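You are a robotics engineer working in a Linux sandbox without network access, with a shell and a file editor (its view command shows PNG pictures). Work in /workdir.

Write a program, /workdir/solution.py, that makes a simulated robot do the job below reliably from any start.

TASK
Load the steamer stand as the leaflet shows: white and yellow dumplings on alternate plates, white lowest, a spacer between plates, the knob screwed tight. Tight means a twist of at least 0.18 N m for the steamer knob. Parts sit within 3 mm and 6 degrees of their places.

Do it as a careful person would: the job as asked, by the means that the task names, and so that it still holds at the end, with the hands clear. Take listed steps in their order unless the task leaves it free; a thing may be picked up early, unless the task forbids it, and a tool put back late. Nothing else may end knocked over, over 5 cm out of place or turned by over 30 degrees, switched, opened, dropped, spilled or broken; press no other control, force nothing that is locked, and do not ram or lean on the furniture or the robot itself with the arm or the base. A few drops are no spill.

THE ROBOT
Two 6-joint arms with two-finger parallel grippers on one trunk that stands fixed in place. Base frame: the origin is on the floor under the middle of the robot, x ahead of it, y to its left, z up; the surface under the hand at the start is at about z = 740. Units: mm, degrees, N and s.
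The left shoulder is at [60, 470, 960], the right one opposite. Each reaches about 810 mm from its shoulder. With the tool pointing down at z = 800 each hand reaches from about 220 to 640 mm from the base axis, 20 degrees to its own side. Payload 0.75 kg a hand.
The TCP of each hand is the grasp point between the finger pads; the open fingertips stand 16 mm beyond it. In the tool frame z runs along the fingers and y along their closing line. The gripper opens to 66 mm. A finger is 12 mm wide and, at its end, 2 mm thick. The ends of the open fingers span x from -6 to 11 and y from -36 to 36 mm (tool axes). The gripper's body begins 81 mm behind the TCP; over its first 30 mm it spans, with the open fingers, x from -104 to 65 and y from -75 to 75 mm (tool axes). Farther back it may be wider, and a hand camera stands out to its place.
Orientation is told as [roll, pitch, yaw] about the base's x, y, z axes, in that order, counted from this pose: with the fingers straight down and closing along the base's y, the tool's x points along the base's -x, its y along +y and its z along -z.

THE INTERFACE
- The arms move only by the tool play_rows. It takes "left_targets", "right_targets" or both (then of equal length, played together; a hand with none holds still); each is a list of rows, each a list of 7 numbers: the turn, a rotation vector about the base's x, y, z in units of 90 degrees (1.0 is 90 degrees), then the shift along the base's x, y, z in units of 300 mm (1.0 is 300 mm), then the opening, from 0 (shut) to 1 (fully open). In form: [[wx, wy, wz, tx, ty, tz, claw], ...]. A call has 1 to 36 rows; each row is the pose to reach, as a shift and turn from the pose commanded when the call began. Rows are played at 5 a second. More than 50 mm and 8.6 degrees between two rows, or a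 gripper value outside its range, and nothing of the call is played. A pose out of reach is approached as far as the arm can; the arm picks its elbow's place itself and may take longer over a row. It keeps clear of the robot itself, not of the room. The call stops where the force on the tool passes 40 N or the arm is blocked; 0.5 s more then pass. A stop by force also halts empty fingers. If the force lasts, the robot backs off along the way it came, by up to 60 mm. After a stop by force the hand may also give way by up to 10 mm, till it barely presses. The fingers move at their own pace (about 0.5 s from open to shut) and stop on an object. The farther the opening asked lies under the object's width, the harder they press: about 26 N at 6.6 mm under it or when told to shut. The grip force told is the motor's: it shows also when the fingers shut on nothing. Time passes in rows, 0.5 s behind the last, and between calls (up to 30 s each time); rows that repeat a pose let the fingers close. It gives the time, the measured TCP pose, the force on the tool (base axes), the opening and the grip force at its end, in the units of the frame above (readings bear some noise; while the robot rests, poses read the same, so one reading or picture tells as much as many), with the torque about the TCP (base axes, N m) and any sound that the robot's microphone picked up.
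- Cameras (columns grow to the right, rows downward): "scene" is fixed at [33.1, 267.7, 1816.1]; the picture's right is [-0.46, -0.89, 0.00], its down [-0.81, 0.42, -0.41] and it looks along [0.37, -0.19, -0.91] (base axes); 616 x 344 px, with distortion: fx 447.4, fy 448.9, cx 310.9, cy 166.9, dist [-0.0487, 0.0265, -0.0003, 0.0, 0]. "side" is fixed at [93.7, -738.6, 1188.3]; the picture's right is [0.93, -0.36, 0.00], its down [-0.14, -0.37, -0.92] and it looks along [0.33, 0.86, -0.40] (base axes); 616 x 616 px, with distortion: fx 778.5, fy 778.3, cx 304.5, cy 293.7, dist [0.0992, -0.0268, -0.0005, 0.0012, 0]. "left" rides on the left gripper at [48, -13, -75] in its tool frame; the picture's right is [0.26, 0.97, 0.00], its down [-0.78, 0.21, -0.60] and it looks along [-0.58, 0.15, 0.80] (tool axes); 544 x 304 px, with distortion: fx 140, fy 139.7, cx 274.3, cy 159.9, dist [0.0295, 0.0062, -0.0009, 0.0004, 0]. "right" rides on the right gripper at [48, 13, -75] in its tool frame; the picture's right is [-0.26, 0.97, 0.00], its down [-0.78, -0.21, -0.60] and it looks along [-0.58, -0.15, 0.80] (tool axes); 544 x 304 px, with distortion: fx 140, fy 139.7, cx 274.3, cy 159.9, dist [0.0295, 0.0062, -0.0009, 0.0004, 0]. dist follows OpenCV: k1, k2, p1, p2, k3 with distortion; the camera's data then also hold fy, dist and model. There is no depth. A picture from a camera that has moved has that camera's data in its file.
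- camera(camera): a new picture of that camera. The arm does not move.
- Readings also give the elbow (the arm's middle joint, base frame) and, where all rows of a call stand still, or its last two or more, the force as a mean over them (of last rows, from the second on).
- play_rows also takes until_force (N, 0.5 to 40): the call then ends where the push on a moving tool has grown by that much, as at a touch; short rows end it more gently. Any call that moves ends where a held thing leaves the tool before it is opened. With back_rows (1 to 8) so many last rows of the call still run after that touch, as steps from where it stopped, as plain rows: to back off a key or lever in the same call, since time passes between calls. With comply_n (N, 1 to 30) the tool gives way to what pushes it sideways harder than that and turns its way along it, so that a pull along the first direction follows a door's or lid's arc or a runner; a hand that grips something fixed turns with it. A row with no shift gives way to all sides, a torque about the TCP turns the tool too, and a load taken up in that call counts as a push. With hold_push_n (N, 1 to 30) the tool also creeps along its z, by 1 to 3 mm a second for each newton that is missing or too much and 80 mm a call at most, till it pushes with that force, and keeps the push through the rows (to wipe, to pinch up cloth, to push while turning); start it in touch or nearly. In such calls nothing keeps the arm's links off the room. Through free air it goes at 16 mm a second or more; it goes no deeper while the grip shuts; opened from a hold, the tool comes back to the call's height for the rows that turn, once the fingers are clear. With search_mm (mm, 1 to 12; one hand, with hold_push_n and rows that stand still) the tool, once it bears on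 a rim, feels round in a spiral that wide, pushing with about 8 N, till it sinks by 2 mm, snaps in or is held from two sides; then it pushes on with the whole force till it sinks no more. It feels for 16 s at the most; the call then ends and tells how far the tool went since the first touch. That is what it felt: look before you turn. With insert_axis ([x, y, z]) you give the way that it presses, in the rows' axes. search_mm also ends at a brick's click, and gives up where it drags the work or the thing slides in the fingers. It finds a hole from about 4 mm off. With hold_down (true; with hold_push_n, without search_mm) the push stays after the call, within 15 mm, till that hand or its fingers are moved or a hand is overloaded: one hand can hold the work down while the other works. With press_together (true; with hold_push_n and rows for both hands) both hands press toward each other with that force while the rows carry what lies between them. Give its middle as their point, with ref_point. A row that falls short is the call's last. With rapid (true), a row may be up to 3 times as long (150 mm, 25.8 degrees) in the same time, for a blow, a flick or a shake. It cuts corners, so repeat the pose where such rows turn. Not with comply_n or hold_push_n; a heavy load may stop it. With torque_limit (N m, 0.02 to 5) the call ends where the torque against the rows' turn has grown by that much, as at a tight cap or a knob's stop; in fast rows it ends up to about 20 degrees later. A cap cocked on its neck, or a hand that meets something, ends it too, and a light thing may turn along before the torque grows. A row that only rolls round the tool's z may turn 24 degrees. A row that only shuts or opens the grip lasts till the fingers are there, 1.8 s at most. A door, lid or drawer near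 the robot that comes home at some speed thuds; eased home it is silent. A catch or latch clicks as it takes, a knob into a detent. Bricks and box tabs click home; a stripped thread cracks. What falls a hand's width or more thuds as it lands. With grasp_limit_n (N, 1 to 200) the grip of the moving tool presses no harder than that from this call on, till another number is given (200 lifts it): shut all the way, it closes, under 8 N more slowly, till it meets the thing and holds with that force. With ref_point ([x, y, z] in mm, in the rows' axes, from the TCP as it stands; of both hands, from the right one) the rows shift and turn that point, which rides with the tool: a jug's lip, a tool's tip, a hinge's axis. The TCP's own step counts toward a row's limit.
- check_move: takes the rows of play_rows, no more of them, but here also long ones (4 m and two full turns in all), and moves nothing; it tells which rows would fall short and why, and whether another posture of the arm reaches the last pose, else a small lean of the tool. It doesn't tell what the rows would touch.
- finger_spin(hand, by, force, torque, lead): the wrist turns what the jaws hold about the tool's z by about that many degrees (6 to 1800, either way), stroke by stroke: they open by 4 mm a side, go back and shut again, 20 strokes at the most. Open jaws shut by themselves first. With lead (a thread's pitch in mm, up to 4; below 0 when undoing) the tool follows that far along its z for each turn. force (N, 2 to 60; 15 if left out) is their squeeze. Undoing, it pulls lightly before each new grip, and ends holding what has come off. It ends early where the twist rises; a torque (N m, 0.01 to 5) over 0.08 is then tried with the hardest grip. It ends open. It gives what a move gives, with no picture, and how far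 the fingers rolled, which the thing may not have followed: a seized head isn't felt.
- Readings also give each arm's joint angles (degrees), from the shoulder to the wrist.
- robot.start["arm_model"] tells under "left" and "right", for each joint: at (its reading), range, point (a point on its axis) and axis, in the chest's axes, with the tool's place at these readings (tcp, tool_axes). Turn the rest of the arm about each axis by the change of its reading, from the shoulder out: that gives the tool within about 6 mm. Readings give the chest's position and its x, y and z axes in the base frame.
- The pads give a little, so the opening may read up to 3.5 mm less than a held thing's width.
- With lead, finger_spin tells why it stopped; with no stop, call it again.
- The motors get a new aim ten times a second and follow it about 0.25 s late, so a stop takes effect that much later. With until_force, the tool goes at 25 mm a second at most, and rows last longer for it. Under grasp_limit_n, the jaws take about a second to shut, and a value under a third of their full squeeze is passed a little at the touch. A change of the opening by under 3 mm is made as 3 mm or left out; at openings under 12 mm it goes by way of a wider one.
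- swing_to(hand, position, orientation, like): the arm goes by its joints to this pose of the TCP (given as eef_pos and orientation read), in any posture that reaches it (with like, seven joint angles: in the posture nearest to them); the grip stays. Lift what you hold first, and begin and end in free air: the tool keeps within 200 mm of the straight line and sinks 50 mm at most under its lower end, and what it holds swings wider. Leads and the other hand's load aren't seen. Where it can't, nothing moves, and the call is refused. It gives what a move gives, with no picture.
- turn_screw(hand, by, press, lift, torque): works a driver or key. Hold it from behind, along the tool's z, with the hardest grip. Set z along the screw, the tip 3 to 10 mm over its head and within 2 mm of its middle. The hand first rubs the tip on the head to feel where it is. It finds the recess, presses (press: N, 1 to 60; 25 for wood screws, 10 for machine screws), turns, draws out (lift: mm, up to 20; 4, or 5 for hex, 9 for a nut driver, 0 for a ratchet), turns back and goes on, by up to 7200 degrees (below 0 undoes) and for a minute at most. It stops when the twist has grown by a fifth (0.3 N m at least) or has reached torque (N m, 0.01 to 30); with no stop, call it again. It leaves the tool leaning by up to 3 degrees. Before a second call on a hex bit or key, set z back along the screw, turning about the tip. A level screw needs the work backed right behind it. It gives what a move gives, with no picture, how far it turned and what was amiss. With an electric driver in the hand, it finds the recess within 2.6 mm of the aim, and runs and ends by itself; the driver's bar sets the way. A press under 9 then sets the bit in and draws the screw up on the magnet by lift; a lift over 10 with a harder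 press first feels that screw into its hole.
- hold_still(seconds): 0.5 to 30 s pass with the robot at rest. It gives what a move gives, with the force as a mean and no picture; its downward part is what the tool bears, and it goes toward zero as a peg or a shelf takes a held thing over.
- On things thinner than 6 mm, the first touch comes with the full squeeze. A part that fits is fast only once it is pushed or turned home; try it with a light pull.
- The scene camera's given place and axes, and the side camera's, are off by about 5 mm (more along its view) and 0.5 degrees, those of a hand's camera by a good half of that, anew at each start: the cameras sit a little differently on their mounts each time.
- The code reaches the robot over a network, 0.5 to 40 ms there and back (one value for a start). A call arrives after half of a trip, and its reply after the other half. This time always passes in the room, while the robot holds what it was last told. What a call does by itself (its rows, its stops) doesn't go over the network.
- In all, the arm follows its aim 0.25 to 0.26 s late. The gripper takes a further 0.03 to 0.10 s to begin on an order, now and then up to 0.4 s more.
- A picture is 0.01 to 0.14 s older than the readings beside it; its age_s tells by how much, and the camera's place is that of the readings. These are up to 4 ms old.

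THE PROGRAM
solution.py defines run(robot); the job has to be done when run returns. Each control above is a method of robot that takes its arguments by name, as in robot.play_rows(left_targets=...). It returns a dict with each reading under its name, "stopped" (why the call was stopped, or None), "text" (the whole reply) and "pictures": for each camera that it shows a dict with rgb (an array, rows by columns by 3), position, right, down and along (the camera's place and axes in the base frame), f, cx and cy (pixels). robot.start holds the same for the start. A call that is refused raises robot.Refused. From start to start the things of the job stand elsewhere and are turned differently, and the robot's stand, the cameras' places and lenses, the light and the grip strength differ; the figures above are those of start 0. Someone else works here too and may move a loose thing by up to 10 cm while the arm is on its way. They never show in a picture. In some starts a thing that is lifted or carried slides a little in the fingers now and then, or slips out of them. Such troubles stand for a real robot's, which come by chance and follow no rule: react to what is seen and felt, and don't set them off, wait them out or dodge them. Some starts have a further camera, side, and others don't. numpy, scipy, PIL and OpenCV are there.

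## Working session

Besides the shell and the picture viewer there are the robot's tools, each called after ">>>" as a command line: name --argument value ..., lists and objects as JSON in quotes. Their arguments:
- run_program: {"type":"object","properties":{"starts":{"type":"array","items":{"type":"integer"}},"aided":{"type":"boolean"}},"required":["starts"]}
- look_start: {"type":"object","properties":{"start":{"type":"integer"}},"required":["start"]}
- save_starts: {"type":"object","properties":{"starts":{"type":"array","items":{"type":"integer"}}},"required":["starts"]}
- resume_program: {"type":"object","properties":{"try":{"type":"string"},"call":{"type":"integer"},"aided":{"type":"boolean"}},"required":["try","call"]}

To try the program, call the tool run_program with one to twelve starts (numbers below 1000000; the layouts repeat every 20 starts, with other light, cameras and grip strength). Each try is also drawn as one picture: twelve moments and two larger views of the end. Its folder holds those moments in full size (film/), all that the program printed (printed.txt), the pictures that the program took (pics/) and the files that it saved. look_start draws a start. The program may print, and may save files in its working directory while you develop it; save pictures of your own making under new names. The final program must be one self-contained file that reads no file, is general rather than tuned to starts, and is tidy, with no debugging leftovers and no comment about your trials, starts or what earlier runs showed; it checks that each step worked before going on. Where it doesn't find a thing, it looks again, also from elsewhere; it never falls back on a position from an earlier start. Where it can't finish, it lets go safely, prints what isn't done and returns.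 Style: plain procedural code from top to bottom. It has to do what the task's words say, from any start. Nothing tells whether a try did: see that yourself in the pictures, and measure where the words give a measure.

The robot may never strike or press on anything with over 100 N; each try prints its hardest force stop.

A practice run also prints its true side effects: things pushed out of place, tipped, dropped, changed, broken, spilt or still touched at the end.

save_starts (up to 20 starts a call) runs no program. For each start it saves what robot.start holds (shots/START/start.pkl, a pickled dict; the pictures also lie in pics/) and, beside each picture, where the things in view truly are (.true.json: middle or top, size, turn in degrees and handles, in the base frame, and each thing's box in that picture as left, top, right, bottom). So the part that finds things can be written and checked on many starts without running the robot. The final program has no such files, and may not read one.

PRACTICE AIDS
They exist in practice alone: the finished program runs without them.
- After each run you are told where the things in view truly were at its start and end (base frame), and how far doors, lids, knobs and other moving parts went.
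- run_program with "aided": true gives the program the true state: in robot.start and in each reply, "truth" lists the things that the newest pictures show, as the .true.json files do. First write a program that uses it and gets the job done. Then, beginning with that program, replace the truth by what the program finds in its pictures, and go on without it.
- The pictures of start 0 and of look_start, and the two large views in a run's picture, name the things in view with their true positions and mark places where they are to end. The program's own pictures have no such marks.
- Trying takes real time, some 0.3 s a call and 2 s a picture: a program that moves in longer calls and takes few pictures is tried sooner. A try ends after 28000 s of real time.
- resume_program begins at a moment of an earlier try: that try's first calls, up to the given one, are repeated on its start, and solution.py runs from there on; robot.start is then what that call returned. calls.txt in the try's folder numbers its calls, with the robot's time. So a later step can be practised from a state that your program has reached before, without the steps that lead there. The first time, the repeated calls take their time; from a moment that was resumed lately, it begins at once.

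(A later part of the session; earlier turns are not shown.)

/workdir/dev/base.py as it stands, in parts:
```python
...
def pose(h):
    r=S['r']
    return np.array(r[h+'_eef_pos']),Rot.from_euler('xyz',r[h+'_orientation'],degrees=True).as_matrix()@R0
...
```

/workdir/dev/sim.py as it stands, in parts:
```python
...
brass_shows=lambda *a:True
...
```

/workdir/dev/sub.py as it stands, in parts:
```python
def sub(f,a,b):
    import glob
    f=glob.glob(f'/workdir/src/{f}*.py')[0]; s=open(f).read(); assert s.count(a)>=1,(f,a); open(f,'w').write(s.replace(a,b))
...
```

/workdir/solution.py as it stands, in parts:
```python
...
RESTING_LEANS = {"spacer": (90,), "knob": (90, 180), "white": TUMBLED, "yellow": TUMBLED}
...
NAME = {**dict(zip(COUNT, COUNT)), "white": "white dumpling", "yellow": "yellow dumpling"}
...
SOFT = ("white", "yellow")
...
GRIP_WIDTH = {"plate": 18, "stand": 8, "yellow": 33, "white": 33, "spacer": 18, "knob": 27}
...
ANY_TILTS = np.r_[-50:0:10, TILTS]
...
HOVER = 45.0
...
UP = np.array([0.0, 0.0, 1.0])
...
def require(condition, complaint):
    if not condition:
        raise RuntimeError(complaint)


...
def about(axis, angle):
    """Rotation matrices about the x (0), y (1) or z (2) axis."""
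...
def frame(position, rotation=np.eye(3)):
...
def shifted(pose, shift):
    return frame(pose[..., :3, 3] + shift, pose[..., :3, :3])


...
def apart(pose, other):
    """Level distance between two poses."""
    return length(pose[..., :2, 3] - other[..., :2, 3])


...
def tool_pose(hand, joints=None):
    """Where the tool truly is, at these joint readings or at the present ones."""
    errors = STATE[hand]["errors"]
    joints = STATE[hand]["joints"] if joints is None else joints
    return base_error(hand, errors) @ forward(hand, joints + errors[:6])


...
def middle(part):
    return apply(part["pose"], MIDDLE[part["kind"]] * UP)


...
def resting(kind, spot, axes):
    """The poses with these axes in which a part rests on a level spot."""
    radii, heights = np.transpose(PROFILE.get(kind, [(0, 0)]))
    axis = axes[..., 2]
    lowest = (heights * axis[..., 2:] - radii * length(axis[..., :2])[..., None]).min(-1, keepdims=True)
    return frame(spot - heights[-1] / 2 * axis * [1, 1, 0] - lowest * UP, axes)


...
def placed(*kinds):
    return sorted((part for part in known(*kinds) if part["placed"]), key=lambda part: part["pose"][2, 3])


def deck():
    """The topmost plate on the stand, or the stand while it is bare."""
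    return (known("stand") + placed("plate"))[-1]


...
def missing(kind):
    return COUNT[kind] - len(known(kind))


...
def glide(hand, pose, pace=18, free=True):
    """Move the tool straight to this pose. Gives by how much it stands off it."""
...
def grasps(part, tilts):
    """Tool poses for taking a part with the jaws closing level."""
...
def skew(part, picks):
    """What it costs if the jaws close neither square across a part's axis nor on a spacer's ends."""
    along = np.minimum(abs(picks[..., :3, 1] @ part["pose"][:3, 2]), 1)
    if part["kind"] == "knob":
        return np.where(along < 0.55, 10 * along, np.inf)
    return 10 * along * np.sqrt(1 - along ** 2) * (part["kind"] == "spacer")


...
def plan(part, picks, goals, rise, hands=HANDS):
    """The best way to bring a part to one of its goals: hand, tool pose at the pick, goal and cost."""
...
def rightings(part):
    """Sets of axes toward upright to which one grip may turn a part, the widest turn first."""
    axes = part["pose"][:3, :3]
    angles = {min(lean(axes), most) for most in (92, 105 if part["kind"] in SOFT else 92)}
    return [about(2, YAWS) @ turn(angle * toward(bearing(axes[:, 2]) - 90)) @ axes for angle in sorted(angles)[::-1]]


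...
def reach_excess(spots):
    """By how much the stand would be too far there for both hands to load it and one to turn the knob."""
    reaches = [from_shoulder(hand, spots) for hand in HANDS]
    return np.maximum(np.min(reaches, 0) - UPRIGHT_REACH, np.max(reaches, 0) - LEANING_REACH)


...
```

```bash
cd /workdir && cat src/p5*.py src/p6*.py
```

```text
# ---------------------------------------------------------------- planning

def shell(low, high):
    """Points on the faces of a box."""
    ticks = [np.linspace(a, b, int((b - a) / 7) + 2) for a, b in zip(low, high)]
    points = np.stack(np.meshgrid(*ticks), -1).reshape(-1, 3)
    return points[((points == low) | (points == high)).any(1)]


@lru_cache
def gripper_points(hand, *openings):
    """Points on a gripper in its tool frame, with the fingers at each of these openings."""
    body = np.concatenate([shell(*box) for box in GRIPPER_BOXES]) * [1, SIDE[hand], 1]
    corners = np.concatenate([finger_corners(opening) for opening in openings])
    edges = np.linspace(corners[:, :-1], corners[:, 1:], 4, endpoint=False)
    faces = np.linspace(edges[..., [0, 1, 3], :], edges[..., [1, 3, 2], :], 5)
    return np.concatenate([body, np.unique(faces.reshape(-1, 3), axis=0)])


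def part_points(part):
    """Points on a part, in its own frame."""
    profile = PROFILE.get(part["kind"], [(60, 5), (PLATE_RADIUS, PLATE_FLAT), (9, 0)])
    return np.concatenate([ring(height * UP, radius + 1, 8 + int(radius / 2))[:, 0] for radius, height in profile])


def supposed(part, pose):
    """A part as it would be at another pose."""
    return dict(part, pose=pose, real=part)


def obstacles(but=None):
    """What the hands keep clear of, as upright cylinders: x, y, radius and top."""
    solids = [(0, 0, WIDE, TABLE), *BODY]
    solids += [(WIDE, 0, WIDE - STATE["far"] - 0.3 * height, TABLE + height) for height in (40, 100, 200, 330)]
    if "table" in STATE:
        for side in SIDE.values():
            edge = max(*side * STATE["table"][:, 0, 1], *(side * middle(part)[1] + 30 for part in STATE["parts"]))
            solids.append((0, side * WIDE, WIDE - edge - CLUTTER_GAP, TABLE + CLUTTER_TOP))
        corners = STATE["tray"] + 9 * unit(STATE["tray"].mean(0) - STATE["tray"])
        rim = np.linspace(corners, np.roll(corners, 1, 0), 20, endpoint=False).reshape(-1, 2)
        solids += [(x, y, 7, TABLE + TRAY_RIM) for x, y in rim]
    for part in STATE["parts"]:
        if but and part is but.get("real", but):
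            continue
        if lean(part["pose"]) > 20:
            solids.append((*middle(part)[:2], RADIUS[part["kind"]] + 9, middle(part)[2] + RADIUS[part["kind"]]))
        else:
            # The fingertips may dip into the wells of the plate that they work on.
            dip = but is not None and (apart(but["pose"], part["pose"]) < 60 or but["kind"] in SOFT and part["placed"])
            profile = PROFILE.get(part["kind"], [(PLATE_RADIUS, PLATE_FLAT - 8 * dip), (9, PLATE_TOP)])
            solids += [(*part["pose"][:2, 3], radius, part["pose"][2, 3] + top) for radius, top in profile]
    return np.array(solids)


def crowding(poses, points, solids, extra=0.0):
    """From 0 (clear) to 1 (touching), how near these tool points come to the solids at each pose."""
    wanted = np.clip(3 - 0.07 * points[:, 2], 2, 9) + extra
    worst = []
    for pose in poses:
        places = apply(pose, points)
        nearest = np.clip(solids[:, :2], places.min(0)[:2], places.max(0)[:2])
        near = solids[(length(solids[:, :2] - nearest) < solids[:, 2] + wanted.max())
                      & (solids[:, 3] > (places[:, 2] - wanted).min())]
        i, j = np.nonzero((places[:, 2] - wanted)[:, None] < near[:, 3])
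        beside = np.maximum(np.hypot(places[i, 0] - near[j, 0], places[i, 1] - near[j, 1]) - near[j, 2], 0)
        above = np.maximum(places[i, 2] - near[j, 3], 0)
        worst.append(1 - (np.hypot(beside, above) / wanted[i]).min(initial=1))
    return np.array(worst)


def travel(hand, pose, opening=0.0):
    """Go up, across by the joints and down to a pose, no higher than it takes to keep clear of everything."""
    arm = STATE[hand]
    points = gripper_points(hand, *np.linspace(arm["width"], opening, 3))
    if arm["holds"]:
        points = np.vstack([points, apply(arm["grip"], part_points(arm["holds"]))])
    ends = np.array([tool_pose(hand), pose])
    solids = obstacles(arm["holds"])
    routes = []
    for level in np.arange(ends[:, 2, 3].min(), max(ends[:, 2, 3].max() + 1, TABLE + 340), 20):
        rises = np.maximum(level - ends[:, 2, 3], 0)
        stops = np.clip(joints_for(hand, shifted(ends, np.outer(rises, UP))), JOINT_LOW, JOINT_HIGH)
        stops[0, 5] = arm["joints"][5] + wrapped(stops[0, 5] - arm["joints"][5])
        way = tool_pose(hand, np.linspace(*stops, 40))
        # Where the arm does not reach this high above an end, that leg runs aslant.
        legs = [straight(end, top)[2:] for end, top in zip(ends, way[[0, -1]]) if apart(end, top) > 4]
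        nearness = crowding(np.concatenate([way, *legs]), points, solids, 12).max()
        routes.append((nearness + 0.001 * level, nearness, rises, stops))
        if nearness < 0.1:
            break
    _, nearness, rises, stops = min(routes, key=lambda route: route[0] + (route[1] > 0.9))
    require(nearness < 1 or not arm["holds"], "there is no free way for the hand and what it holds")
    pace = 32 if arm["holds"] else 44
    if rises[0] > 5:
        glide(hand, tool_pose(hand, stops[0]), pace)
    arm["opening"] = opening
    follow(hand, [arm["expected"], stops[1]], pace)
    if rises[1] > 5:
        glide(hand, pose, pace)


def park(hand):
    """Leave the middle of the table to the other hand, and keep it in view."""
    if abs(STATE[hand]["joints"] - PARKED).max() > 5:
        travel(hand, tool_pose(hand, PARKED), FULL_OPENING)


def overlook(hand, spot, turned=0, tilt=30, height=230):
    """A picture from above a spot, or from as near to there as the hand gets."""
    park(OTHER[hand])
    shifts = grid(400, 20).reshape(-1, 3)
    places = np.r_[spot[:2], TABLE + height] + np.vstack([shifts + rise * UP for rise in (0, 40, 80)])
    places = places[np.argsort(length(places - np.r_[spot[:2], TABLE + height]))]
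    poses = frame(places, attitude(bearing(places - shoulder(hand)) + SIDE[hand] * turned, tilt))
    points, solids = gripper_points(hand, FULL_OPENING), obstacles()
    for pose in poses[joint_margin(joints_for(hand, poses)) > 4]:
        if crowding([pose], points, solids, 15)[0] < 0.05:
            travel(hand, pose, FULL_OPENING)
            break
    return look(hand)


def grasps(part, tilts):
    """Tool poses for taking a part with the jaws closing level."""
    kind, pose, spot = part["kind"], part["pose"], middle(part)
    if kind in SOFT or abs(pose[2, 2]) > 0.94:
        tips = max(spot[2] + TIP_HEIGHT[kind] - MIDDLE[kind], TABLE + 4)
    else:
        tips = spot[2] + 4.5 - RADIUS[kind]
    headings = YAWS + bearing(pose[:3, 2]) * (lean(pose) > 20)
    axes = attitude(headings[:, None], tilts).reshape(-1, 3, 3)
    places = spot - axes @ [0 if kind == "knob" else 2, 0, 9]
    places[:, 2] = tips - (axes @ finger_corners(0)[0, 0].T)[:, 2].min(1)
    return frame(places, axes)


def skew(part, picks):
    """What it costs if the jaws close neither square across a part's axis nor on a spacer's ends."""
    along = np.minimum(abs(picks[..., :3, 1] @ part["pose"][:3, 2]), 1)
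    if part["kind"] == "knob":
        return np.where(along < 0.55, 10 * along, np.inf)
    return 10 * along * np.sqrt(1 - along ** 2) * (part["kind"] == "spacer")


def strain(hand, poses, rise, load):
    """What it costs a hand to come down on these poses from this height; infinite out of reach."""
    low, high = [joints_for(hand, shifted(poses, height * UP)) for height in (0, rise)]
    margin = np.minimum(joint_margin(low), joint_margin(high))
    swerve = abs(low[..., 5] - high[..., 5]) / 60
    stretch = np.maximum(90 - np.minimum(low[..., 2], high[..., 2]), 0) / 40
    # Close to the rod, the way in and out leads over its top.
    over = shifted(poses, np.maximum(TABLE + ROD_TOP + 35 - poses[..., 2:3, 3], 0) * UP)
    boxed_in = (apart(poses, deck()["pose"]) < 110) & (joint_margin(joints_for(hand, over)) < 0)
    cost = np.exp(-abs(margin) / 8) + swerve + (1 + load) * stretch ** 2 + 5 * boxed_in
    return np.where((margin > 0) & (swerve < 1), cost, np.inf), low[..., 5]


def headroom(part):
    """How far above its grasp a hand is clear of a part, and of the rod if the part is on the stand."""
    on_stand = part["placed"] and part["kind"] not in SOFT or part["kind"] == "stand"
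    return TABLE + ROD_TOP + 25 - part["pose"][2, 3] - TIP_HEIGHT[part["kind"]] if on_stand else HOVER


def room_at(hand, kind, pose, solids):
    """How wide a hand at this pose may open round a part, and what any lack of room costs."""
    # The robot keeps clear of its own body by its readings.
    read = forward(hand, joints_for(hand, pose))
    narrow = GRIP_WIDTH[kind] + 6
    for opening, nearest, cost in ((GAPE[kind], 0.5, 0), (narrow, 0.9, 3)):
        points = gripper_points(hand, opening, narrow)
        nearness = crowding([pose], points, solids)[0]
        if nearness < nearest and crowding([read], points, BODY)[0] < nearest - 0.2:
            return opening, cost + 4 * nearness
    return narrow, np.inf


def failures_at(pose):
    """How often something has just gone wrong with a hand at about this pose."""
    return sum(apart(pose, other) < 25 and np.trace(pose[:3, :3].T @ other[:3, :3]) > 2.8 for other in STATE["failed"])


def plan(part, picks, goals, rise, hands=HANDS):
    """The best way to bring a part to one of its goals: hand, tool pose at the pick, goal and cost."""
    places = goals @ np.linalg.inv(part["pose"]) @ picks[:, None]
    solids, load = obstacles(part), WEIGHT.get(part["kind"], 0.0)
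    best = (None, None, None, np.inf)
    for hand in hands:
        held = bool(STATE[hand]["holds"])
        pick_cost, pick_roll = strain(hand, picks[:, None], headroom(part), load)
        place_cost, place_roll = strain(hand, places, rise, load)
        # The camera measures best what lies straight below it.
        slant = 1 + picks[:, None, 2, :3] @ CAMERA_SIGHT
        costs = (0 if held else pick_cost + skew(part, picks[:, None])) + place_cost + 2 * slant
        costs += abs(pick_roll - place_roll) / 400 + abs(pick_roll - STATE[hand]["joints"][5]) / 2000
        costs[(abs(places[..., 2, 1]) > (0.3 if held else 0.1)) | (places[..., 2, 2] > -0.4)] = np.inf
        crowded = {}
        for i, j in zip(*np.unravel_index(np.argsort(costs, None), costs.shape)):
            cost = costs[i, j]
            if cost >= best[3]:
                break
            for pose in [shifted(places[i, j], 5 * UP)] if held else [picks[i], places[i, j]]:
                key = (pose + 0.0012).round(2).tobytes()
                if key not in crowded and cost < best[3]:
                    crowded[key] = room_at(hand, part["kind"], pose, solids)[1] + 2 * failures_at(pose)
                cost += crowded.get(key, np.inf)
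            if cost < best[3]:
                best = (hand, picks[i], goals[j], cost)
    return best


# -------------------------------------------------- calibration and survey

def sighting(view, part):
    """Where a view shows a part and how surely, both in the camera's own frame."""
    large = part["kind"] in FLAT
    found = fit([view], part["kind"], part["pose"], [8, 8, 12, 3 * large, 3 * large, 8 * (part["kind"] == "plate")])
    information = found["information"] * np.outer(*[[1, 1, 1, large, large, large]] * 2)
    noise = np.diag([0.3, 0.3, 0.5, 0.7, 0.7, 100]) ** 2
    sight = part["pose"][:3, 3] - view["pose"][:3, 3]
    noise[:3, :3] += np.outer(sight, sight) * (0.003 if large else 0.05) ** 2
    information = np.linalg.solve(np.eye(6) + information @ noise, information)
    axes = np.kron(np.eye(2), view["pose"][:3, :3])
    return np.linalg.inv(view["pose"]) @ found["pose"], axes.T @ information @ axes


def calibrate(views, marks):
    """Find the errors of both arms at which all sightings of each mark agree on one place."""
    values = np.concatenate([STATE[hand]["errors"] for hand in HANDS] + [mark["pose"][:2, 3] for mark in marks])
    prior = np.r_[np.tile(ERROR_SPREAD, 2) ** -2, np.zeros(2 * len(marks))]
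    for scale in (100, 30, 10, 5, 3, 3):
        normal, pull = np.diag(prior + 1e-4), prior * values
        for view in views:
            errors = values[18 * HANDS.index(view["hand"]):][:18]
            view["trials"] = np.linalg.inv([camera_pose(view, errors + 0.01 * e) for e in np.eye(19, 18)])
        for k, mark in enumerate(marks):
            place = np.r_[values[36 + 2 * k:][:2], mark["pose"][2, 3], 1]
            for view, seen, information in mark["sightings"]:
                misses = np.c_[view["trials"][:, :3] @ place - seen[:3, 3],
                               np.degrees(np.cross(seen[:3, 2], view["trials"][:, :3, 2]))]
                slopes = np.zeros((6, len(values)))
                slopes[:, 18 * HANDS.index(view["hand"]):][:, :18] = (misses[:18] - misses[18]).T / 0.01
                slopes[:3, 36 + 2 * k:][:, :2] = view["trials"][18, :3, :2]
                weighted = slopes.T @ information / (1 + misses[18] @ information @ misses[18] / scale ** 2)
                normal += weighted @ slopes
                pull += weighted @ misses[18]
        values = values - np.linalg.solve(normal, pull)
    for k, hand in enumerate(HANDS):
        STATE[hand]["errors"] = values[18 * k:][:18]
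    for k, mark in enumerate(marks):
        mark["pose"][:2, 3] = values[36 + 2 * k:][:2]
    for view in views:
        view["pose"] = camera_pose(view, STATE[view["hand"]]["errors"])


def landmarks(views, kinds, gate):
    """Parts of these kinds that several views show, each with its sightings."""
    marks = []
    for view in views:
        for kind in kinds:
            for part in detect(view, kind):
                if part["score"] < (0.6 if kind in GOLDEN else 0.4):
                    continue
                same = [mark for mark in marks if mark["kind"] == kind and apart(mark["pose"], part["pose"]) < gate]
                if not same:
                    marks.append(dict(part, sightings=[]))
                (same or marks)[-1]["sightings"].append((view, *sighting(view, part)))
    return [mark for mark in marks if len(mark["sightings"]) > 1]


def sweep(ahead=0):
    return [overlook(hand, (x + ahead, SIDE[hand] * y), turned, tilt)
            for hand in HANDS for x, y, turned, tilt in SWEEP]


def nearer_hand(spot):
    return min(HANDS, key=lambda hand: from_shoulder(hand, spot))


def survey():
    """Calibrate both arms, first from high up and then close to the parts, and find every part."""
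    STATE["parts"] = []
    views = sweep()
    calibrate(views, landmarks(views, FLAT, 60))
    marks = landmarks(views, (*FLAT, "yellow"), 20)
    calibrate(views, marks)
    for kind in (*FLAT, "yellow"):
        find(views, kind)
        require(known(kind), f"no {NAME[kind]} is in sight")
    STATE["far"] = max(part["pose"][0, 3] for part in STATE["parts"]) + 60
    stand = middle(deck())
    close = []
    for kind in ("yellow", "plate"):
        centre = np.mean([middle(part) for part in known(kind)], axis=0)
        hand = nearer_hand(centre)
        close += [overlook(hand, stand, 340, 35, 215), overlook(hand, centre, 340, 30, 150),
                  overlook(hand, centre - [50, 0, 0], 180, 0, 130), overlook(hand, centre - [90, 0, 0], 40, 30, 120),
                  overlook(hand, stand - [150, 0, 0], 90, 10, 210)]
    views = close + views
    for part in STATE["parts"]:
        part["sightings"] = []
        for view in views:
            if shown(view, part) > 0.5:
                clear = uncovered(view, part)
                found = best_fit([clear], part["kind"], [part["pose"]], 3)
                if found["score"] > 0.45:
                    part["sightings"].append((view, *sighting(clear, found)))
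    calibrate(views, STATE["parts"])
    print(*[STATE[h]["errors"].round(1) for h in HANDS], sep="\n")  # DEBUG
    for kind in COUNT:
        for chosen in (close, views):
            if missing(kind):
                find(chosen, kind)
        require(not missing(kind), f"a {NAME[kind]} is not in sight")
    STATE["far"] = max(part["pose"][0, 3] for part in STATE["parts"]) + 60
    places = np.float32([middle(part)[:2] for part in known(*SOFT)])
    centre, size, angle = cv2.minAreaRect(places)
    STATE["tray"] = cv2.boxPoints((centre, np.add(size, 2 * TRAY_MARGIN), angle))
    rims = [ring(middle(part), RADIUS[part["kind"]], 16)[:, 0, :2] for part in STATE["parts"]]
    corners = np.vstack(rims + [STATE["tray"]])
    front = [(corners[:, 0].min(), y) for y in (-150, 150)]
    STATE["table"] = cv2.convexHull(np.float32(np.vstack([corners, front])))


def review(views, spot):
    """Bring what is known about the parts up to date with these views, above all round this spot."""
    for kind in filter(missing, ("plate", "spacer", "knob") * len(known("stand"))):
        seats = next_seat(kind, np.arange(0, 120, 5) if kind == "plate" else [0])
        chosen = best_views(views, {"kind": kind, "pose": seats[0]})
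        found = chosen and best_fit(chosen, kind, seats, 3)
        print("  on the rod?", kind, found and found["score"])  # DEBUG
        if found and (all(brass_shows(view, seats[0]) for view in chosen) if kind == "spacer" else found["score"] > 0.45):
            pose = seats[0] if kind == "spacer" else found["pose"]
            STATE["parts"].append({"kind": kind, "pose": pose, "placed": True, "doubtful": False})
    if known("stand") and best_views(views, deck()) and not locate(deck(), best_views(views, deck())):
        follow_stand(views)
    filling = [part for part in lying_on(deck()) if part["kind"] in SOFT and part["placed"]]
    for part in loose("plate", *RESTING_LEANS) + filling:
        chosen = length(middle(part) - spot) < 150 and best_views(views, part)
        if chosen and len(chosen) > 1 and not locate(part, chosen):
            forget(part)
    for part in filling:
        part["placed"] = any(in_well(part, well, 2.2) for well in well_centres())
    for kind in filter(missing, FLAT):
        find(views, kind)
    for kind in filter(missing, COUNT if known("stand") else ()):
        find(views, kind, strayed=True)


def follow_stand(views):
    """Find the stand again after it has been shifted."""
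    top = deck()
    found = [part for view in views for part in detect(view, top["kind"], top["pose"][2, 3])
             if apart(part["pose"], top["pose"]) < 130]
    require(found, "the stand is not in sight")
    pose = max(found, key=lambda part: part["score"])["pose"]
    yaw = bearing(top["pose"][:3, 0])
    yaw += wrapped(bearing(pose[:3, 0]) - yaw, 2 * STAGGER)
    shift_stand(frame(pose[:3, 3], about(2, yaw)), placed(*COUNT) + lying_on(deck()))


def examine(part):
    """Look at a small part closely from all sides, to tell just where it rests and which way up."""
    kind, spot = part["kind"], middle(part)
    part["doubtful"] = True
    views = [overlook(nearer_hand(spot), spot, turned, tilt, spot[2] - TABLE + 55)
             for turned, tilt in ((90, -15), (180, -25), (270, -15), (335, 5))]
    views = best_views(views, part, 4)
    found = len(views) > 1 and best_fit(views, kind, [part["pose"]], 6, True)
    if found:
        spot = footing(found)
        askew = abs(spot[2] - floor_under(spot)) > 4
        poses = resting(kind, spot if askew else np.r_[spot[:2], floor_under(spot)], ways_to_rest(kind))
        scores = np.array([np.mean([likeness(view, kind, pose) for view in views]) for pose in poses])
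        scores += [STABLE.get(round(lean(pose)), 0) for pose in poses]
        found = best_fit(views, kind, [poses[scores.argmax()]], 4, askew)
        print("  examine", len(LOG) - 1, kind, len(views), spot, floor_under(spot), middle(found), "lean %.0f head %.0f best %.2f up %.2f score %.2f" % (lean(found["pose"]), bearing(found["pose"][:3, 2]), scores.max(), scores[0], found["score"]))  # DEBUG
        if found["score"] < 0.43:
            forget(part)
            raise RuntimeError(f"the {NAME[kind]} is not where it seemed to be")
        part["pose"] = straightened(found)
    part["doubtful"] = False


def likeness(view, kind, pose):
    found = best_fit([view], kind, [pose], 4)
    return found["score"] + 0.3 * found["share"] + (shading(view, found["pose"]) if kind in SOFT else 0)


def search(spot):
    """Look round a spot from several sides, other ones each time, and over the whole table if something stays missing."""
    hand = nearer_hand(spot)
    STATE["searches"] += 1
    centre = spot + 25 * toward(137.5 * STATE["searches"])
    views = [overlook(OTHER[hand], centre, 330, 30, 215)]
    for x, y, turned, tilt in ((-30, -70, 330, 30), (0, 70, 270, 25), (-60, 0, 180, 0)):
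        views.append(overlook(hand, centre + [x, SIDE[hand] * y, 0], turned, tilt, 150))
    review(views, spot)
    if any(map(missing, COUNT)):
        review(views + sweep(STATE["far"] - FIRST_REACH - 60), spot)
```

```bash
cd /workdir && cat src/p7*.py; cat dev/wrap.py dev/sub.py
```

```text
# ---------------------------------------------------------- handling parts

def gauge(hand, view):
    """Measure how the held part sits in the fingers."""
    arm = STATE[hand]
    kind, grip = arm["holds"]["kind"], arm["grip"]
    local = dict(view, pose=np.linalg.inv(tool_pose(hand, view["joints"])) @ view["pose"])
    shifts = grid(9, 1.5).reshape(-1, 3)[:, [0, 2, 1]]
    angles = (0, -5, 5, -10, 10) if kind == "plate" else (0,)
    poses = [frame([0, 0, 0], about(1, pitch)) @ grip @ frame([0, 0, 0], about(2, yaw))
             for pitch in angles for yaw in angles]
    scores = np.array([match(local, kind, pose, shifts) for pose in poses]) - 0.02 * length(shifts)
    i, j = np.unravel_index(scores.argmax(), scores.shape)
    spread = [3, 3, 3, 4, 4, 4] if kind == "plate" else [2, 1, 2, 0.5, 0.5 if kind in SOFT else 3, 0.5]
    fits = [fit([local], kind, guess, spread, (4, 3, 2, 1.5)) for guess in (grip, shifted(poses[i], shifts[j]))]
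    found = fits[int(fits[1]["share"] > fits[0]["share"] + 0.1)]
    print("  gauge", len(LOG) - 1, found["pose"][:3, 3] - grip[:3, 3], turn_vector(found["pose"][:3, :3] @ grip[:3, :3].T), "share %.2f %.2f" % (fits[0]["share"], fits[1]["share"]), "width", arm["width"])  # DEBUG
    if found["share"] > 0.4:
        arm["grip"] = found["pose"]
    arm["holds"]["pose"] = tool_pose(hand) @ arm["grip"]


def seize(part, goals, rise, tilts=TILTS, hands=HANDS):
    """Shut a hand on a part so that it can be brought to one of these goals. Gives that hand."""
    kind = part["kind"]
    STATE["busy"] = part
    for _ in range(4):
        hand, grasp = plan(part, grasps(part, tilts), goals, rise, hands)[:2]
        require(hand, f"no hand gets at the {NAME[kind]}")
        print("== take", kind, len(LOG), hand, "head %.0f tilt %.0f" % (bearing(np.cross(UP, grasp[:3, 1])), np.degrees(np.arcsin(grasp[2, 0]))))  # DEBUG
        arm, before = STATE[hand], part["pose"]
        park(OTHER[hand])
        travel(hand, shifted(grasp, headroom(part) * UP), room_at(hand, kind, grasp, obstacles(part))[0])
        confirm(part, [look(hand)])
        grasp = part["pose"] @ np.linalg.inv(before) @ grasp
        if apart(before, part["pose"]) < 5 and length(turn_vector(part["pose"][:3, :3] @ before[:3, :3].T)) < 10:
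            break
    else:
        raise RuntimeError(f"the {NAME[kind]} cannot be made out")
    descend(hand, grasp, (22, 8, 0))
    set_opening(hand, 0, 3, grasp_limit_n=SQUEEZE.get(kind, 200))
    print("  width", arm["width"])  # DEBUG
    require(0.72 < arm["width"] / GRIP_WIDTH[kind] < 1.15 + 0.1 * skew(part, grasp), f"the fingers missed the {NAME[kind]}")
    grip = np.linalg.inv(tool_pose(hand)) @ part["pose"]
    grip[1, 3] -= apply(grip, MIDDLE[kind] * UP)[1]
    arm.update(holds=part, grip=grip)
    return hand


def take(part, goals, rise, tilts=TILTS, hands=HANDS):
    hand = seize(part, goals, rise, tilts, hands)
    part["placed"] = False
    STATE[hand]["load"] = WEIGHT.get(part["kind"], 0.0)
    glide(hand, shifted(tool_pose(hand), HOVER * UP))
    gauge(hand, look(hand))
    return hand


def holding_at(hand, goal):
    """The tool pose at which the held part has this pose."""
    return goal @ np.linalg.inv(STATE[hand]["grip"])


def carry(hand, goals, rise):
    """Bring the held part over the best of its goals. Gives that goal and the view from there."""
    part = STATE[hand]["holds"]
    goal = plan(part, tool_pose(hand)[None], goals, rise, [hand])[2]
    require(goal is not None, f"the {NAME[part['kind']]} sits too badly in the fingers")
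    travel(hand, shifted(holding_at(hand, goal), rise * UP))
    view = look(hand)
    gauge(hand, view)
    return goal, view


def let_go(hand, goal):
    arm = STATE[hand]
    part = arm["holds"]
    part["pose"] = goal
    arm.update(holds=None, load=0.0)
    opening = room_at(hand, part["kind"], tool_pose(hand), obstacles(part))[0]
    # A plate turns at the least touch, so the fingers must not open as far as the wall of its well.
    set_opening(hand, GRIP_WIDTH[part["kind"]] + 3 if part["kind"] in SOFT else opening, 3)
    glide(hand, shifted(tool_pose(hand), max(headroom(part), HOVER) * UP), 25)


def set_down(hand, goals):
    """Bring the held part onto the best of its goals, let it go and see where it has come to rest."""
    arm, before = STATE[hand], deck()["pose"]
    part = arm["holds"]
    goal, view = carry(hand, goals, HOVER)
    on_stand = apart(goal, before) < PLATE_RADIUS
    if on_stand:
        confirm(deck(), [view])
        goal = deck()["pose"] @ np.linalg.inv(before) @ goal
    place = holding_at(hand, goal)
    descend(hand, place, (20, 6), 0.9)
    arm["load"] = 0.0
    glide(hand, place, 4, free=False)
    print("  set down", (tool_pose(hand) - place)[:3, 3])  # DEBUG
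    let_go(hand, goal)
    view = look(hand)
    if on_stand:
        confirm(deck(), [view])
    confirm(part, [view])


def free_spots(part, keep_clear=(), hands=HANDS):
    """Some places on the bare table with room round this part, the nearest and handiest first."""
    spots = (np.r_[STATE["table"].mean((0, 1)), TABLE] + grid(750, 10)).reshape(-1, 3)
    spots = spots[inside(STATE["table"], spots) > 0]
    radius = RADIUS[part["kind"]]
    room = np.minimum(-inside(STATE["tray"], spots), inside(STATE["table"], spots) + 15) - radius
    for other in [*STATE["parts"], *keep_clear]:
        if other is not part:
            extent = PLATE_RADIUS + 25 if other["kind"] == "stand" else RADIUS[other["kind"]]
            room = np.minimum(room, length((spots - middle(other))[:, :2]) - radius - extent)
    reaches = [from_shoulder(hand, spots) for hand in hands]
    if len(hands) == 1 or lean(part["pose"]) > 20:
        too_far = np.min(reaches, axis=0) - UPRIGHT_REACH + 20
    else:
        too_far = np.max(reaches, axis=0) - LEANING_REACH + 50
    costs = length(spots - middle(part)) + 12 * np.maximum(35 - room, 0) + 2 * np.maximum(too_far, 0)
    for pose in STATE["failed"]:
        costs += 100 * (apart(frame(spots), pose) < 40)
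    roomy = room > np.clip(room.max() - 5, 0, 12)
    spots, chosen = spots[roomy][np.argsort(costs[roomy])], []
    require(len(spots), "the table has no free spot")
    while len(spots) and len(chosen) < 8:
        chosen.append(spots[0])
        spots = spots[length(spots - spots[0]) > 20 + 8 * len(chosen)]
    return chosen


def inside(polygon, spots):
    return np.array([cv2.pointPolygonTest(polygon, (float(x), float(y)), True) for x, y, _ in spots])


def move(part, spots, axes):
    """Put a part down, with one of these sets of axes, at the first spot to which a hand brings it with ease."""
    ways = []
    for spot in spots:
        goals = resting(part["kind"], spot, axes)
        ways.append((plan(part, grasps(part, ANY_TILTS), goals, HOVER)[3] + 0.2 * len(ways), len(ways), goals))
        if ways[-1][0] < 4:
            break
    cost, _, goals = min(ways)
    if cost < np.inf:
        set_down(take(part, goals, HOVER, ANY_TILTS), goals)
    return cost < np.inf


def rightings(part):
    """Sets of axes toward upright to which one grip may turn a part, the widest turn first."""
    axes = part["pose"][:3, :3]
    angles = {min(lean(axes), most) for most in (92, 105 if part["kind"] in SOFT else 92)}
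    return [about(2, YAWS) @ turn(angle * toward(bearing(axes[:, 2]) - 90)) @ axes for angle in sorted(angles)[::-1]]


def lay_handy(part, keep_clear):
    """Lay a fallen part down elsewhere, turned so that it can be righted from there."""
    for hand in sorted(HANDS, key=lambda hand: from_shoulder(hand, middle(part))):
        for spot in free_spots(part, keep_clear, [hand])[:5]:
            poses = resting(part["kind"], spot, about(2, YAWS[::2]) @ part["pose"][:3, :3])
            if plan(part, grasps(part, ANY_TILTS), poses, HOVER)[0]:
                costs = np.array([plan(there, grasps(there, ANY_TILTS), resting(part["kind"], spot, rightings(part)[-1]),
                                       HOVER, [hand])[3] for there in (supposed(part, pose) for pose in poses)])
                if costs.min() < 7 and move(part, [spot], poses[costs < costs.min() + 0.7, :3, :3]):
                    return True
    return False


def stand_up(part, keep_clear=()):
    """Set a small part upright on a free spot, laying it down in between where one grip won't do."""
    for _ in range(6):
        STATE["busy"] = part
        spots, axes = free_spots(part, keep_clear), part["pose"][:3, :3]
        if (any(move(part, spots, goal) for goal in rightings(part))
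                or lean(axes) > 20 and (lay_handy(part, keep_clear) or move(part, spots, about(2, YAWS) @ axes))):
            if part["kind"] in SOFT and lean(axes) > 20:
                examine(part)
            if lean(part["pose"]) < 20:
                return
        else:
            make_room(part)
    raise RuntimeError(f"the {NAME[part['kind']]} could not be set upright")


def hand_over(part, goals, rise, tilts, hands):
    """Bring a part to where a hand that gets at its goals can take it: into an empty well or onto the table."""
    there = supposed(part, goals[0])
    hand = plan(there, grasps(there, tilts), goals[:1], rise, hands)[0]
    require(hand, f"no hand gets at the place for the {NAME[part['kind']]}")
    wells = [well_seats(well)[0, :3, 3] for well in well_centres()
             if part["kind"] in SOFT and not any(in_well(other, well, 30) for other in lying_on(deck()))]
    for spot in sorted(wells, key=lambda spot: length(spot - middle(part))) + free_spots(part, hands=[hand]):
        there = supposed(part, frame(spot))
        if plan(there, grasps(there, tilts), goals, rise, hands)[0] and move(part, [spot], about(2, YAWS)):
            return


def ready(kind, goals, rise, tilts=TILTS, hands=HANDS):
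    """A loose part of this kind near the goals, upright and where it can be taken."""
    parts = sorted(loose(kind), key=lambda part: apart(part["pose"], goals[0]))
    require(parts, f"no {NAME[kind]} is in sight")
    costs = []
    for part in parts[:3]:
        if lean(part["pose"]) > 20:
            stand_up(part)
        costs.append(plan(part, grasps(part, tilts), goals, rise, hands)[3])
        if costs[-1] < 1.5 or apart(part["pose"], deck()["pose"]) < PLATE_RADIUS:
            break
    if min(costs) == np.inf:
        hand_over(parts[0], goals, rise, tilts, hands)
    return parts[np.argmin(costs)]


def feel_round(radius, count):
    """Level offsets to try one after the other: none at first, then ever wider ones."""
    return radius * np.linspace(0, 1, count)[:, None] ** 0.5 * toward(137.5 * np.arange(count))


def sinks(hand, pose):
    """Lower the tool gently to this pose. Tells whether it got there."""
    miss = glide(hand, pose, 4, free=False)
    print("  in", len(LOG) - 1, miss)  # DEBUG
    return miss[2] < 4


def enter(hand, mouth):
    """Ease the held part over the rod's thin end and then over the shoulder below that."""
    if not sinks(hand, shifted(mouth, -7 * UP)):
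        return False
    for aside in feel_round(1.5, 5):
        if aside.any():
            glide(hand, shifted(mouth, aside - 4 * UP), 4, free=False)
        if sinks(hand, shifted(mouth, aside - 16 * UP)):
            return True
    return False


def thread(hand, goal, watch):
    """Lower the held part over the rod to its seat, feeling round for the rod if need be."""
    part = STATE[hand]["holds"]
    entry = TABLE + ROD_TOP - goal[2, 3]
    for aside in feel_round(3.5, 12):
        mouth = holding_at(hand, shifted(goal, aside + entry * UP))
        descend(hand, mouth, (12, 5), 0.8)
        watch_stand(watch)
        if enter(hand, mouth):
            break
        glide(hand, shifted(mouth, 16 * UP))
        gauge(hand, look(hand))
    else:
        raise RuntimeError(f"the {part['kind']} does not go onto the rod")
    watch_stand(watch)
    place = holding_at(hand, goal)
    for height in np.linspace(entry - 16, 5, int(entry / 50) + 2)[1:] if entry > 25 else ():
        require(glide(hand, shifted(place, height * UP), 10)[2] < 6, f"the {part['kind']} jams on the rod")
    if not sinks(hand, place):
        # From a little above its seat a part slides home by itself.
        require(glide(hand, shifted(place, -2 * UP), 4, free=False)[2] < 11, f"the {part['kind']} does not reach its seat")
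    part["placed"] = True
    let_go(hand, goal)


def inspect(hand):
    """A picture with the fingers out of the way, in which the stand is measured."""
    if STATE[hand]["width"] < FULL_OPENING - 3:
        set_opening(hand, FULL_OPENING)
    view = look(hand)
    confirm(deck(), [view])
    return view


# ======== development wrapper ========
import copy, pickle, time, traceback
np.set_printoptions(suppress=True, precision=2, linewidth=200)
LOG = []
def small(p): return {'kind': p['kind'], 'pose': p['pose'].copy(), 'placed': p.get('placed')}
class Logged:
    def __init__(self, robot):
        self.robot = robot; self.start = robot.start; self.Refused = robot.Refused
        LOG.append(('start', {}, self.slim(robot.start), {}))
    def slim(self, r):
        return {k: v for k, v in r.items() if k not in ('scene', 'side', 'left', 'right')}
    def __getattr__(self, name):
        def call(**kw):
            r = getattr(self.robot, name)(**kw)
            st = {h: {k: (v.copy() if hasattr(v, 'copy') else v) for k, v in STATE[h].items() if k != 'mounts'} for h in HANDS}
            for h in HANDS: st[h]['holds'] = st[h]['holds'] and small(st[h]['holds'])
            if name == 'camera':
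                st['parts'] = [small(p) for p in STATE['parts']]
                [p.pop('sightings', 0) for p in STATE['parts']]; st['full'] = copy.deepcopy({k: v for k, v in STATE.items() if k not in ('robot', 'watch')})
            LOG.append((name, kw, self.slim(r), st))
            if r.get('stopped'): print('  [call %d %s stopped: %s]' % (len(LOG) - 1, name, r['stopped']))
            return r
        return call
_run = run
def run(robot):
    t = time.process_time()
    import io, sys, contextlib
    buf = io.StringIO()
    try:
        with contextlib.redirect_stdout(buf): _run(Logged(robot))
    except Exception: traceback.print_exc(limit=-4, file=sys.stdout); traceback.print_exc(file=buf)
    finally:
        open('trace.txt', 'w').write(buf.getvalue())
        print(*[l[:110] for l in buf.getvalue().splitlines() if l[:1].isupper()][-8:], sep='\n')
        pickle.dump(LOG, open('log.pkl', 'wb'))
        print('calls', len(LOG), 'pics', sum(l[0] == 'camera' for l in LOG), 'cpu %.0f' % (time.process_time() - t))
def sub(f,a,b):
    import glob
    f=glob.glob(f'/workdir/src/{f}*.py')[0]; s=open(f).read(); assert s.count(a)>=1,(f,a); open(f,'w').write(s.replace(a,b))
def redef(name,text):
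    import glob,re
    for f in glob.glob('/workdir/src/p*.py'):
        s=open(f).read(); m=re.search(r'^def %s\(.*?(?=\n\n\n|\n*\Z)'%name,s,re.S|re.M)
        if m:
            if text.strip(): s=s[:m.start()]+text.strip('\n')+s[m.end():]
            else: s=s[:m.start()-3]+s[m.end():]
            open(f,'w').write(s); return
    raise KeyError(name)
```

```bash
cd /workdir && cp -r src /tmp/src_before_final && cat > /tmp/ed.py <<'EOF'
import sys; sys.path.insert(0,'dev')
from sub import sub, redef
sub('p0','STAND_ROOM = {"spacer": 112.0, "knob": 128.0}\n','STAND_ROOM = {"spacer": 112.0, "knob": 128.0}\nLOW_STACK = 2  # plates; a taller stack tips if the stand is slid by its top\n')
sub('p8','''    require(beside and apart(frame(spot), deck()["pose"]) > 8, f"no hand gets at the {NAME[part['kind']]}")
''','''    slides = len(placed("plate")) <= LOW_STACK and apart(frame(spot), deck()["pose"]) > 8
    require(beside and slides, f"no hand gets at the {NAME[part['kind']]}")
''')
sub('p8','''    if not placed("plate") or reach_excess(middle(deck())) > 25:
''','''    if not placed("plate") or len(placed("plate")) <= LOW_STACK and reach_excess(middle(deck())) > 25:
''')
sub('p8','''        miss = glide(hand, shifted(place, -3 * UP), 3, free=False)
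        print("  knob on", miss, arm["grip"][:3, 3])  # DEBUG
''','''        glide(hand, shifted(place, -3 * UP), 3, free=False)
        print("  knob on", (tool_pose(hand) - place)[:3, 3], arm["grip"][:3, 3])  # DEBUG
''')
sub('p8','''        miss = glide(hand, shifted(lowest, 6 * UP), 4, free=False)
        print("  pull", miss)  # DEBUG
''','''        glide(hand, shifted(lowest, 6 * UP), 4, free=False)
        print("  pull", (tool_pose(hand) - lowest)[:3, 3])  # DEBUG
''')
sub('p2','''    Gives the pose, the share of the outline that was met, the number of points
    sought and the information matrix of the pose.
''','''    Gives the pose, the share of the outline that was met and the information matrix of the pose.
''')
sub('p2','''            "sought": sought, "information"''','''            "information"''')
EOF
grep -n '"sought"\|\x27sought\x27' src/*.py; python /tmp/ed.py
cat > final.py <<'EOF'
import glob, re
text = "".join(open(f).read().strip("\n") + "\n\n\n" for f in sorted(glob.glob("/workdir/src/p*.py")))
text = "\n".join(l for l in text.split("\n") if not l.endswith("# DEBUG"))
text = re.sub(r"\n{4,}", "\n\n\n", text).rstrip("\n") + "\n"
open("/workdir/solution.py", "w").write(text)
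EOF
python final.py; python -m pyflakes solution.py; awk 'length>120{print NR": "length": "$0}' solution.py; python - <<'EOF'
import re,ast
s=open('/workdir/solution.py').read()
t=ast.parse(s)
names=[n.name for n in t.body if isinstance(n,ast.FunctionDef)]
for n in t.body:
    if isinstance(n,ast.Assign):
        for x in ast.walk(n.targets[0]):
            if isinstance(x,ast.Name): names.append(x.id)
for n in names:
    if len(re.findall(r'\b%s\b'%n,s))<2: print('unused',n)
print([ (k) for k in re.findall(r'STATE\["(\w+)"\]',s) if s.count('"%s"'%k)<2])
print(len(s.splitlines()))
EOF
grep -n 'print(' solution.py; grep -n '#' solution.py
```

```text
src/p2_vision.py:240:            "sought": sought, "information": information[:6, :6] - swell}
566: 121:               for heading in range(0, 1 if angle == 180 else 180 if kind == "spacer" else 360, 20 + 10 * (kind in SOFT))]
1270: 122:         if found and (all(brass_shows(view, seats[0]) for view in chosen) if kind == "spacer" else found["score"] > 0.45):
1328: 122:     """Look round a spot from several sides, other ones each time, and over the whole table if something stays missing."""
1379: 124:     require(0.72 < arm["width"] / GRIP_WIDTH[kind] < 1.15 + 0.1 * skew(part, grasp), f"the fingers missed the {NAME[kind]}")
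1500: 121:                 costs = np.array([plan(there, grasps(there, ANY_TILTS), resting(part["kind"], spot, rightings(part)[-1]),
1595: 123:         require(glide(hand, shifted(place, -2 * UP), 4, free=False)[2] < 11, f"the {part['kind']} does not reach its seat")
unused run
[]
1940
1899:        print(f"Mishap: {mishap}.")
1936:        print("The steamer is loaded and its knob is tight.")
1940:        print("Not done: the knob is not tight. Still to go on the stand:", ", ".join(left) or "nothing")
15:# The robot.
24:SAG = np.array([0, 0.184, 0.077, 0.19, 0.3, 0])  # degrees for each N m
28:# The platform, the trunk and the arms' bases as upright cylinders: x, y, radius and top.
30:UPRIGHT_REACH, LEANING_REACH = 540.0, 690.0  # from the shoulder, at the height of the rod's top
31:FIRST_REACH = 520.0  # how far ahead the hands go before the parts are found
32:# How far joint angles, camera mount and arm base may be off their readings.
35:# The left gripper's rail, its carriages, the hand camera, a second camera's housing and the motor.
39:# Sections of a finger: z, its span in x, its span in y beyond the half opening.
43:# The parts. A profile lists (radius, height) from the foot to the top.
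45:CLUTTER_GAP, CLUTTER_TOP = 30.0, 90.0  # room left for whatever stands to either side of the parts
53:TIGHT = 0.18  # N m
62:# The mouths of a bore: radius, height, and whether they face up or down.
64:# How much a step in brightness and a step in gold count toward a part's edge.
67:STABLE = {0: 0.09, 91: 0.06, 133: 0.06}  # the likeliest leans, and by how much they are favoured
85:HELD_UP = 16.0  # N; the joints' friction alone reads less
88:LOW_STACK = 2  # plates; a taller stack tips if the stand is slid by its top
90:# Views over a hand's half of the table: x, y, turn of the hand and its tilt.
95:# What is known at the moment: the robot, its arms, the calibration, the parts.
99:# ---------------------------------------------------------------- geometry
190:# -------------------------------------------------------------- kinematics
265:# ---------------------------------------------------------------- pictures
329:# ------------------------------------------------------ outlines of the parts
506:# ----------------------------------------------------------- finding parts
789:        # A round part shows no turn about its own axis.
817:# ------------------------------------------------------------------ motion
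942:# ---------------------------------------------------------------- planning
989:            # The fingertips may dip into the wells of the plate that they work on.
1026:        # Where the arm does not reach this high above an end, that leg runs aslant.
1092:    # Close to the rod, the way in and out leads over its top.
1107:    # The robot keeps clear of its own body by its readings.
1132:        # The camera measures best what lies straight below it.
1152:# -------------------------------------------------- calibration and survey
1340:# ---------------------------------------------------------- handling parts
1417:    # A plate turns at the least touch, so the fingers must not open as far as the wall of its well.
1594:        # From a little above its seat a part slides home by itself.
1609:# ----------------------------------------------------------------- the job
1696:        # The shutting fingers may turn the hub until its flats lie against them.
1878:                # Once the stack is tall, no hand may get past it to fetch the knob.grep: warning: stray \ before x
grep: warning: stray \ before x
python3.13: No module named pyflakes
```

```bash
cd /workdir && cat > /tmp/ed2.py <<'EOF'
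import sys; sys.path.insert(0,'dev')
from sub import sub, redef
sub('p3','''    fallen = [about(2, heading) @ about(1, angle) for angle in RESTING_LEANS.get(kind, ())
              for heading in range(0, 1 if angle == 180 else 180 if kind == "spacer" else 360, 20 + 10 * (kind in SOFT))]
''','''    headings = range(0, 180 if kind == "spacer" else 360, 30 if kind in SOFT else 20)
    fallen = [about(2, heading) @ about(1, angle) for angle in RESTING_LEANS.get(kind, ())
              for heading in ([0] if angle == 180 else headings)]
''')
sub('p6','''        if found and (all(brass_shows(view, seats[0]) for view in chosen) if kind == "spacer" else found["score"] > 0.45):
''','''        if not found:
            continue
        if all(brass_shows(view, seats[0]) for view in chosen) if kind == "spacer" else found["score"] > 0.45:
''')
sub('p6','''"""Look round a spot from several sides, other ones each time, and over the whole table if something stays missing."""''',
 '''"""Look round a spot from several sides, other ones each time, and all over if something stays missing."""''')
sub('p7','''    require(0.72 < arm["width"] / GRIP_WIDTH[kind] < 1.15 + 0.1 * skew(part, grasp), f"the fingers missed the {NAME[kind]}")
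''','''    gripped = 0.72 < arm["width"] / GRIP_WIDTH[kind] < 1.15 + 0.1 * skew(part, grasp)
    require(gripped, f"the fingers missed the {NAME[kind]}")
''')
sub('p7','''                costs = np.array([plan(there, grasps(there, ANY_TILTS), resting(part["kind"], spot, rightings(part)[-1]),
                                       HOVER, [hand])[3] for there in (supposed(part, pose) for pose in poses)])
''','''                goals = resting(part["kind"], spot, rightings(part)[-1])
                costs = np.array([plan(there, grasps(there, ANY_TILTS), goals, HOVER, [hand])[3]
                                  for there in (supposed(part, pose) for pose in poses)])
''')
sub('p7','''        require(glide(hand, shifted(place, -2 * UP), 4, free=False)[2] < 11, f"the {part['kind']} does not reach its seat")
''','''        above = glide(hand, shifted(place, -2 * UP), 4, free=False)[2]
        require(above < 11, f"the {part['kind']} does not reach its seat")
''')
EOF
python /tmp/ed2.py; python final.py; awk 'length>120{print NR": "length": "$0}' solution.py
cat > /tmp/unused.py <<'EOF'
import ast,builtins,symtable
s=open('/workdir/solution.py').read()
t=ast.parse(s)
g={n.name for n in t.body if isinstance(n,ast.FunctionDef)}|set(dir(builtins))
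for n in t.body:
    if isinstance(n,ast.Assign):
        g|={x.id for x in ast.walk(n.targets[0]) if isinstance(x,ast.Name)}
    if isinstance(n,(ast.Import,ast.ImportFrom)):
        g|={a.asname or a.name for a in n.names}
for f in t.body:
    if isinstance(f,ast.FunctionDef):
        st={x.id for x in ast.walk(f) if isinstance(x,ast.Name) and isinstance(x.ctx,ast.Store)}|{a.arg for x in ast.walk(f) if isinstance(x,ast.arguments) for a in x.args+x.kwonlyargs+([x.vararg] if x.vararg else [])+([x.kwarg] if x.kwarg else [])}|{x.name for x in ast.walk(f) if isinstance(x,ast.ExceptHandler) and x.name}
        ld={x.id for x in ast.walk(f) if isinstance(x,ast.Name) and isinstance(x.ctx,ast.Load)}
        if st-ld-{'_'}: print(f.name,'unused',st-ld-{'_'})
        if ld-st-g: print(f.name,'undefined',ld-st-g)
        if st&(g-set(dir(builtins))): print(f.name,'shadows',st&g)
EOF
python /tmp/unused.py; cat dev/sim.py | head -60
```

```text
inverse shadows {'roll'}
steam_holes shadows {'middle'}
silhouette shadows {'inside'}
edge_offsets shadows {'middle'}
commands_along shadows {'move'}
"""kinematic dry run of the whole job"""
import sys,io,contextlib,time,traceback
exec(open('dev/off.py').read())
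NOTES=[]
def play(hand,path,**o):
    arm=STATE[hand]; LOG.append(0)
    if joint_margin(path).min()<-3.5: NOTES.append('limit@%d %s'%(len(LOG),path[joint_margin(path).argmin()].round()))
    part=arm['holds'] or STATE.get('busy')
    path=np.linspace(np.vstack([arm['expected'],path[:-1]]),path,5,axis=1)[:,1:].reshape(-1,6)
    c=crowding(tool_pose(hand,path),gripper_points(hand,max(arm['opening'],GRIP_WIDTH[part['kind']])),obstacles(part)[:9].tolist() and np.delete(obstacles(part),[5,6,7,8],0))
    if c.max()>.95: NOTES.append('touch@%d %s %s'%(len(LOG),part['kind'],tool_pose(hand,path[c.argmax()])[:3,3].round()))
    arm.update(expected=path[-1],joints=path[-1],borne=arm['load'],width=arm['opening'] or GRIP_WIDTH[part['kind']])
    if arm['holds']: part['pose']=tool_pose(hand)@arm['grip']
    return {hand+'_ft_torque':np.zeros(3)}
look=lambda hand:{'hand':hand}
locate=lambda *a:True
gauge=watch_stand=lambda *a:None
plate_depth=lambda h:0
best_fit=lambda *a:{'score':0}
brass_shows=lambda *a:True
tighten_knob=lambda:None
def setup(s):
    parts,err=pickle.load(open(f'dev/state{s}.pkl','rb'))
    begin(types.SimpleNamespace(start=pickle.load(open('shots/0/start.pkl','rb')),Refused=KeyError))
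    STATE['parts']=parts
    for h in HANDS: STATE[h].update(errors=err[h],joints=PARKED*1.,expected=PARKED*1.)
    import inspect as _i
    src=open('src/p6_survey.py').read(); a=src.rindex('    STATE["far"] = max'); b=src.index('\n\n\n',a)
    exec('if 1:\n'+src[a:b],globals()); STATE['busy']=deck(); NOTES.clear(); LOG.clear()
if __name__=='__main__':
  for s in map(int,sys.argv[1:]):
    setup(s); buf=io.StringIO(); t=time.time(); p0=middle(deck())
    with contextlib.redirect_stdout(buf): ok=attempt(load_steamer)
    T=[l.split() for l in buf.getvalue().splitlines() if l.startswith('== take')]
    print(s,ok,p0[:2].round(),middle(deck())[:2].round(),'R%d'%length((middle(deck())-shoulder('right'))[:2]),' '.join((l[2][:2].upper() if l[4]=='left' else l[2][:2])+l[-1] for l in T),'t%d'%(time.time()-t),NOTES[:4],[l for l in buf.getvalue().splitlines() if l.startswith('Mis')],flush=True)
```

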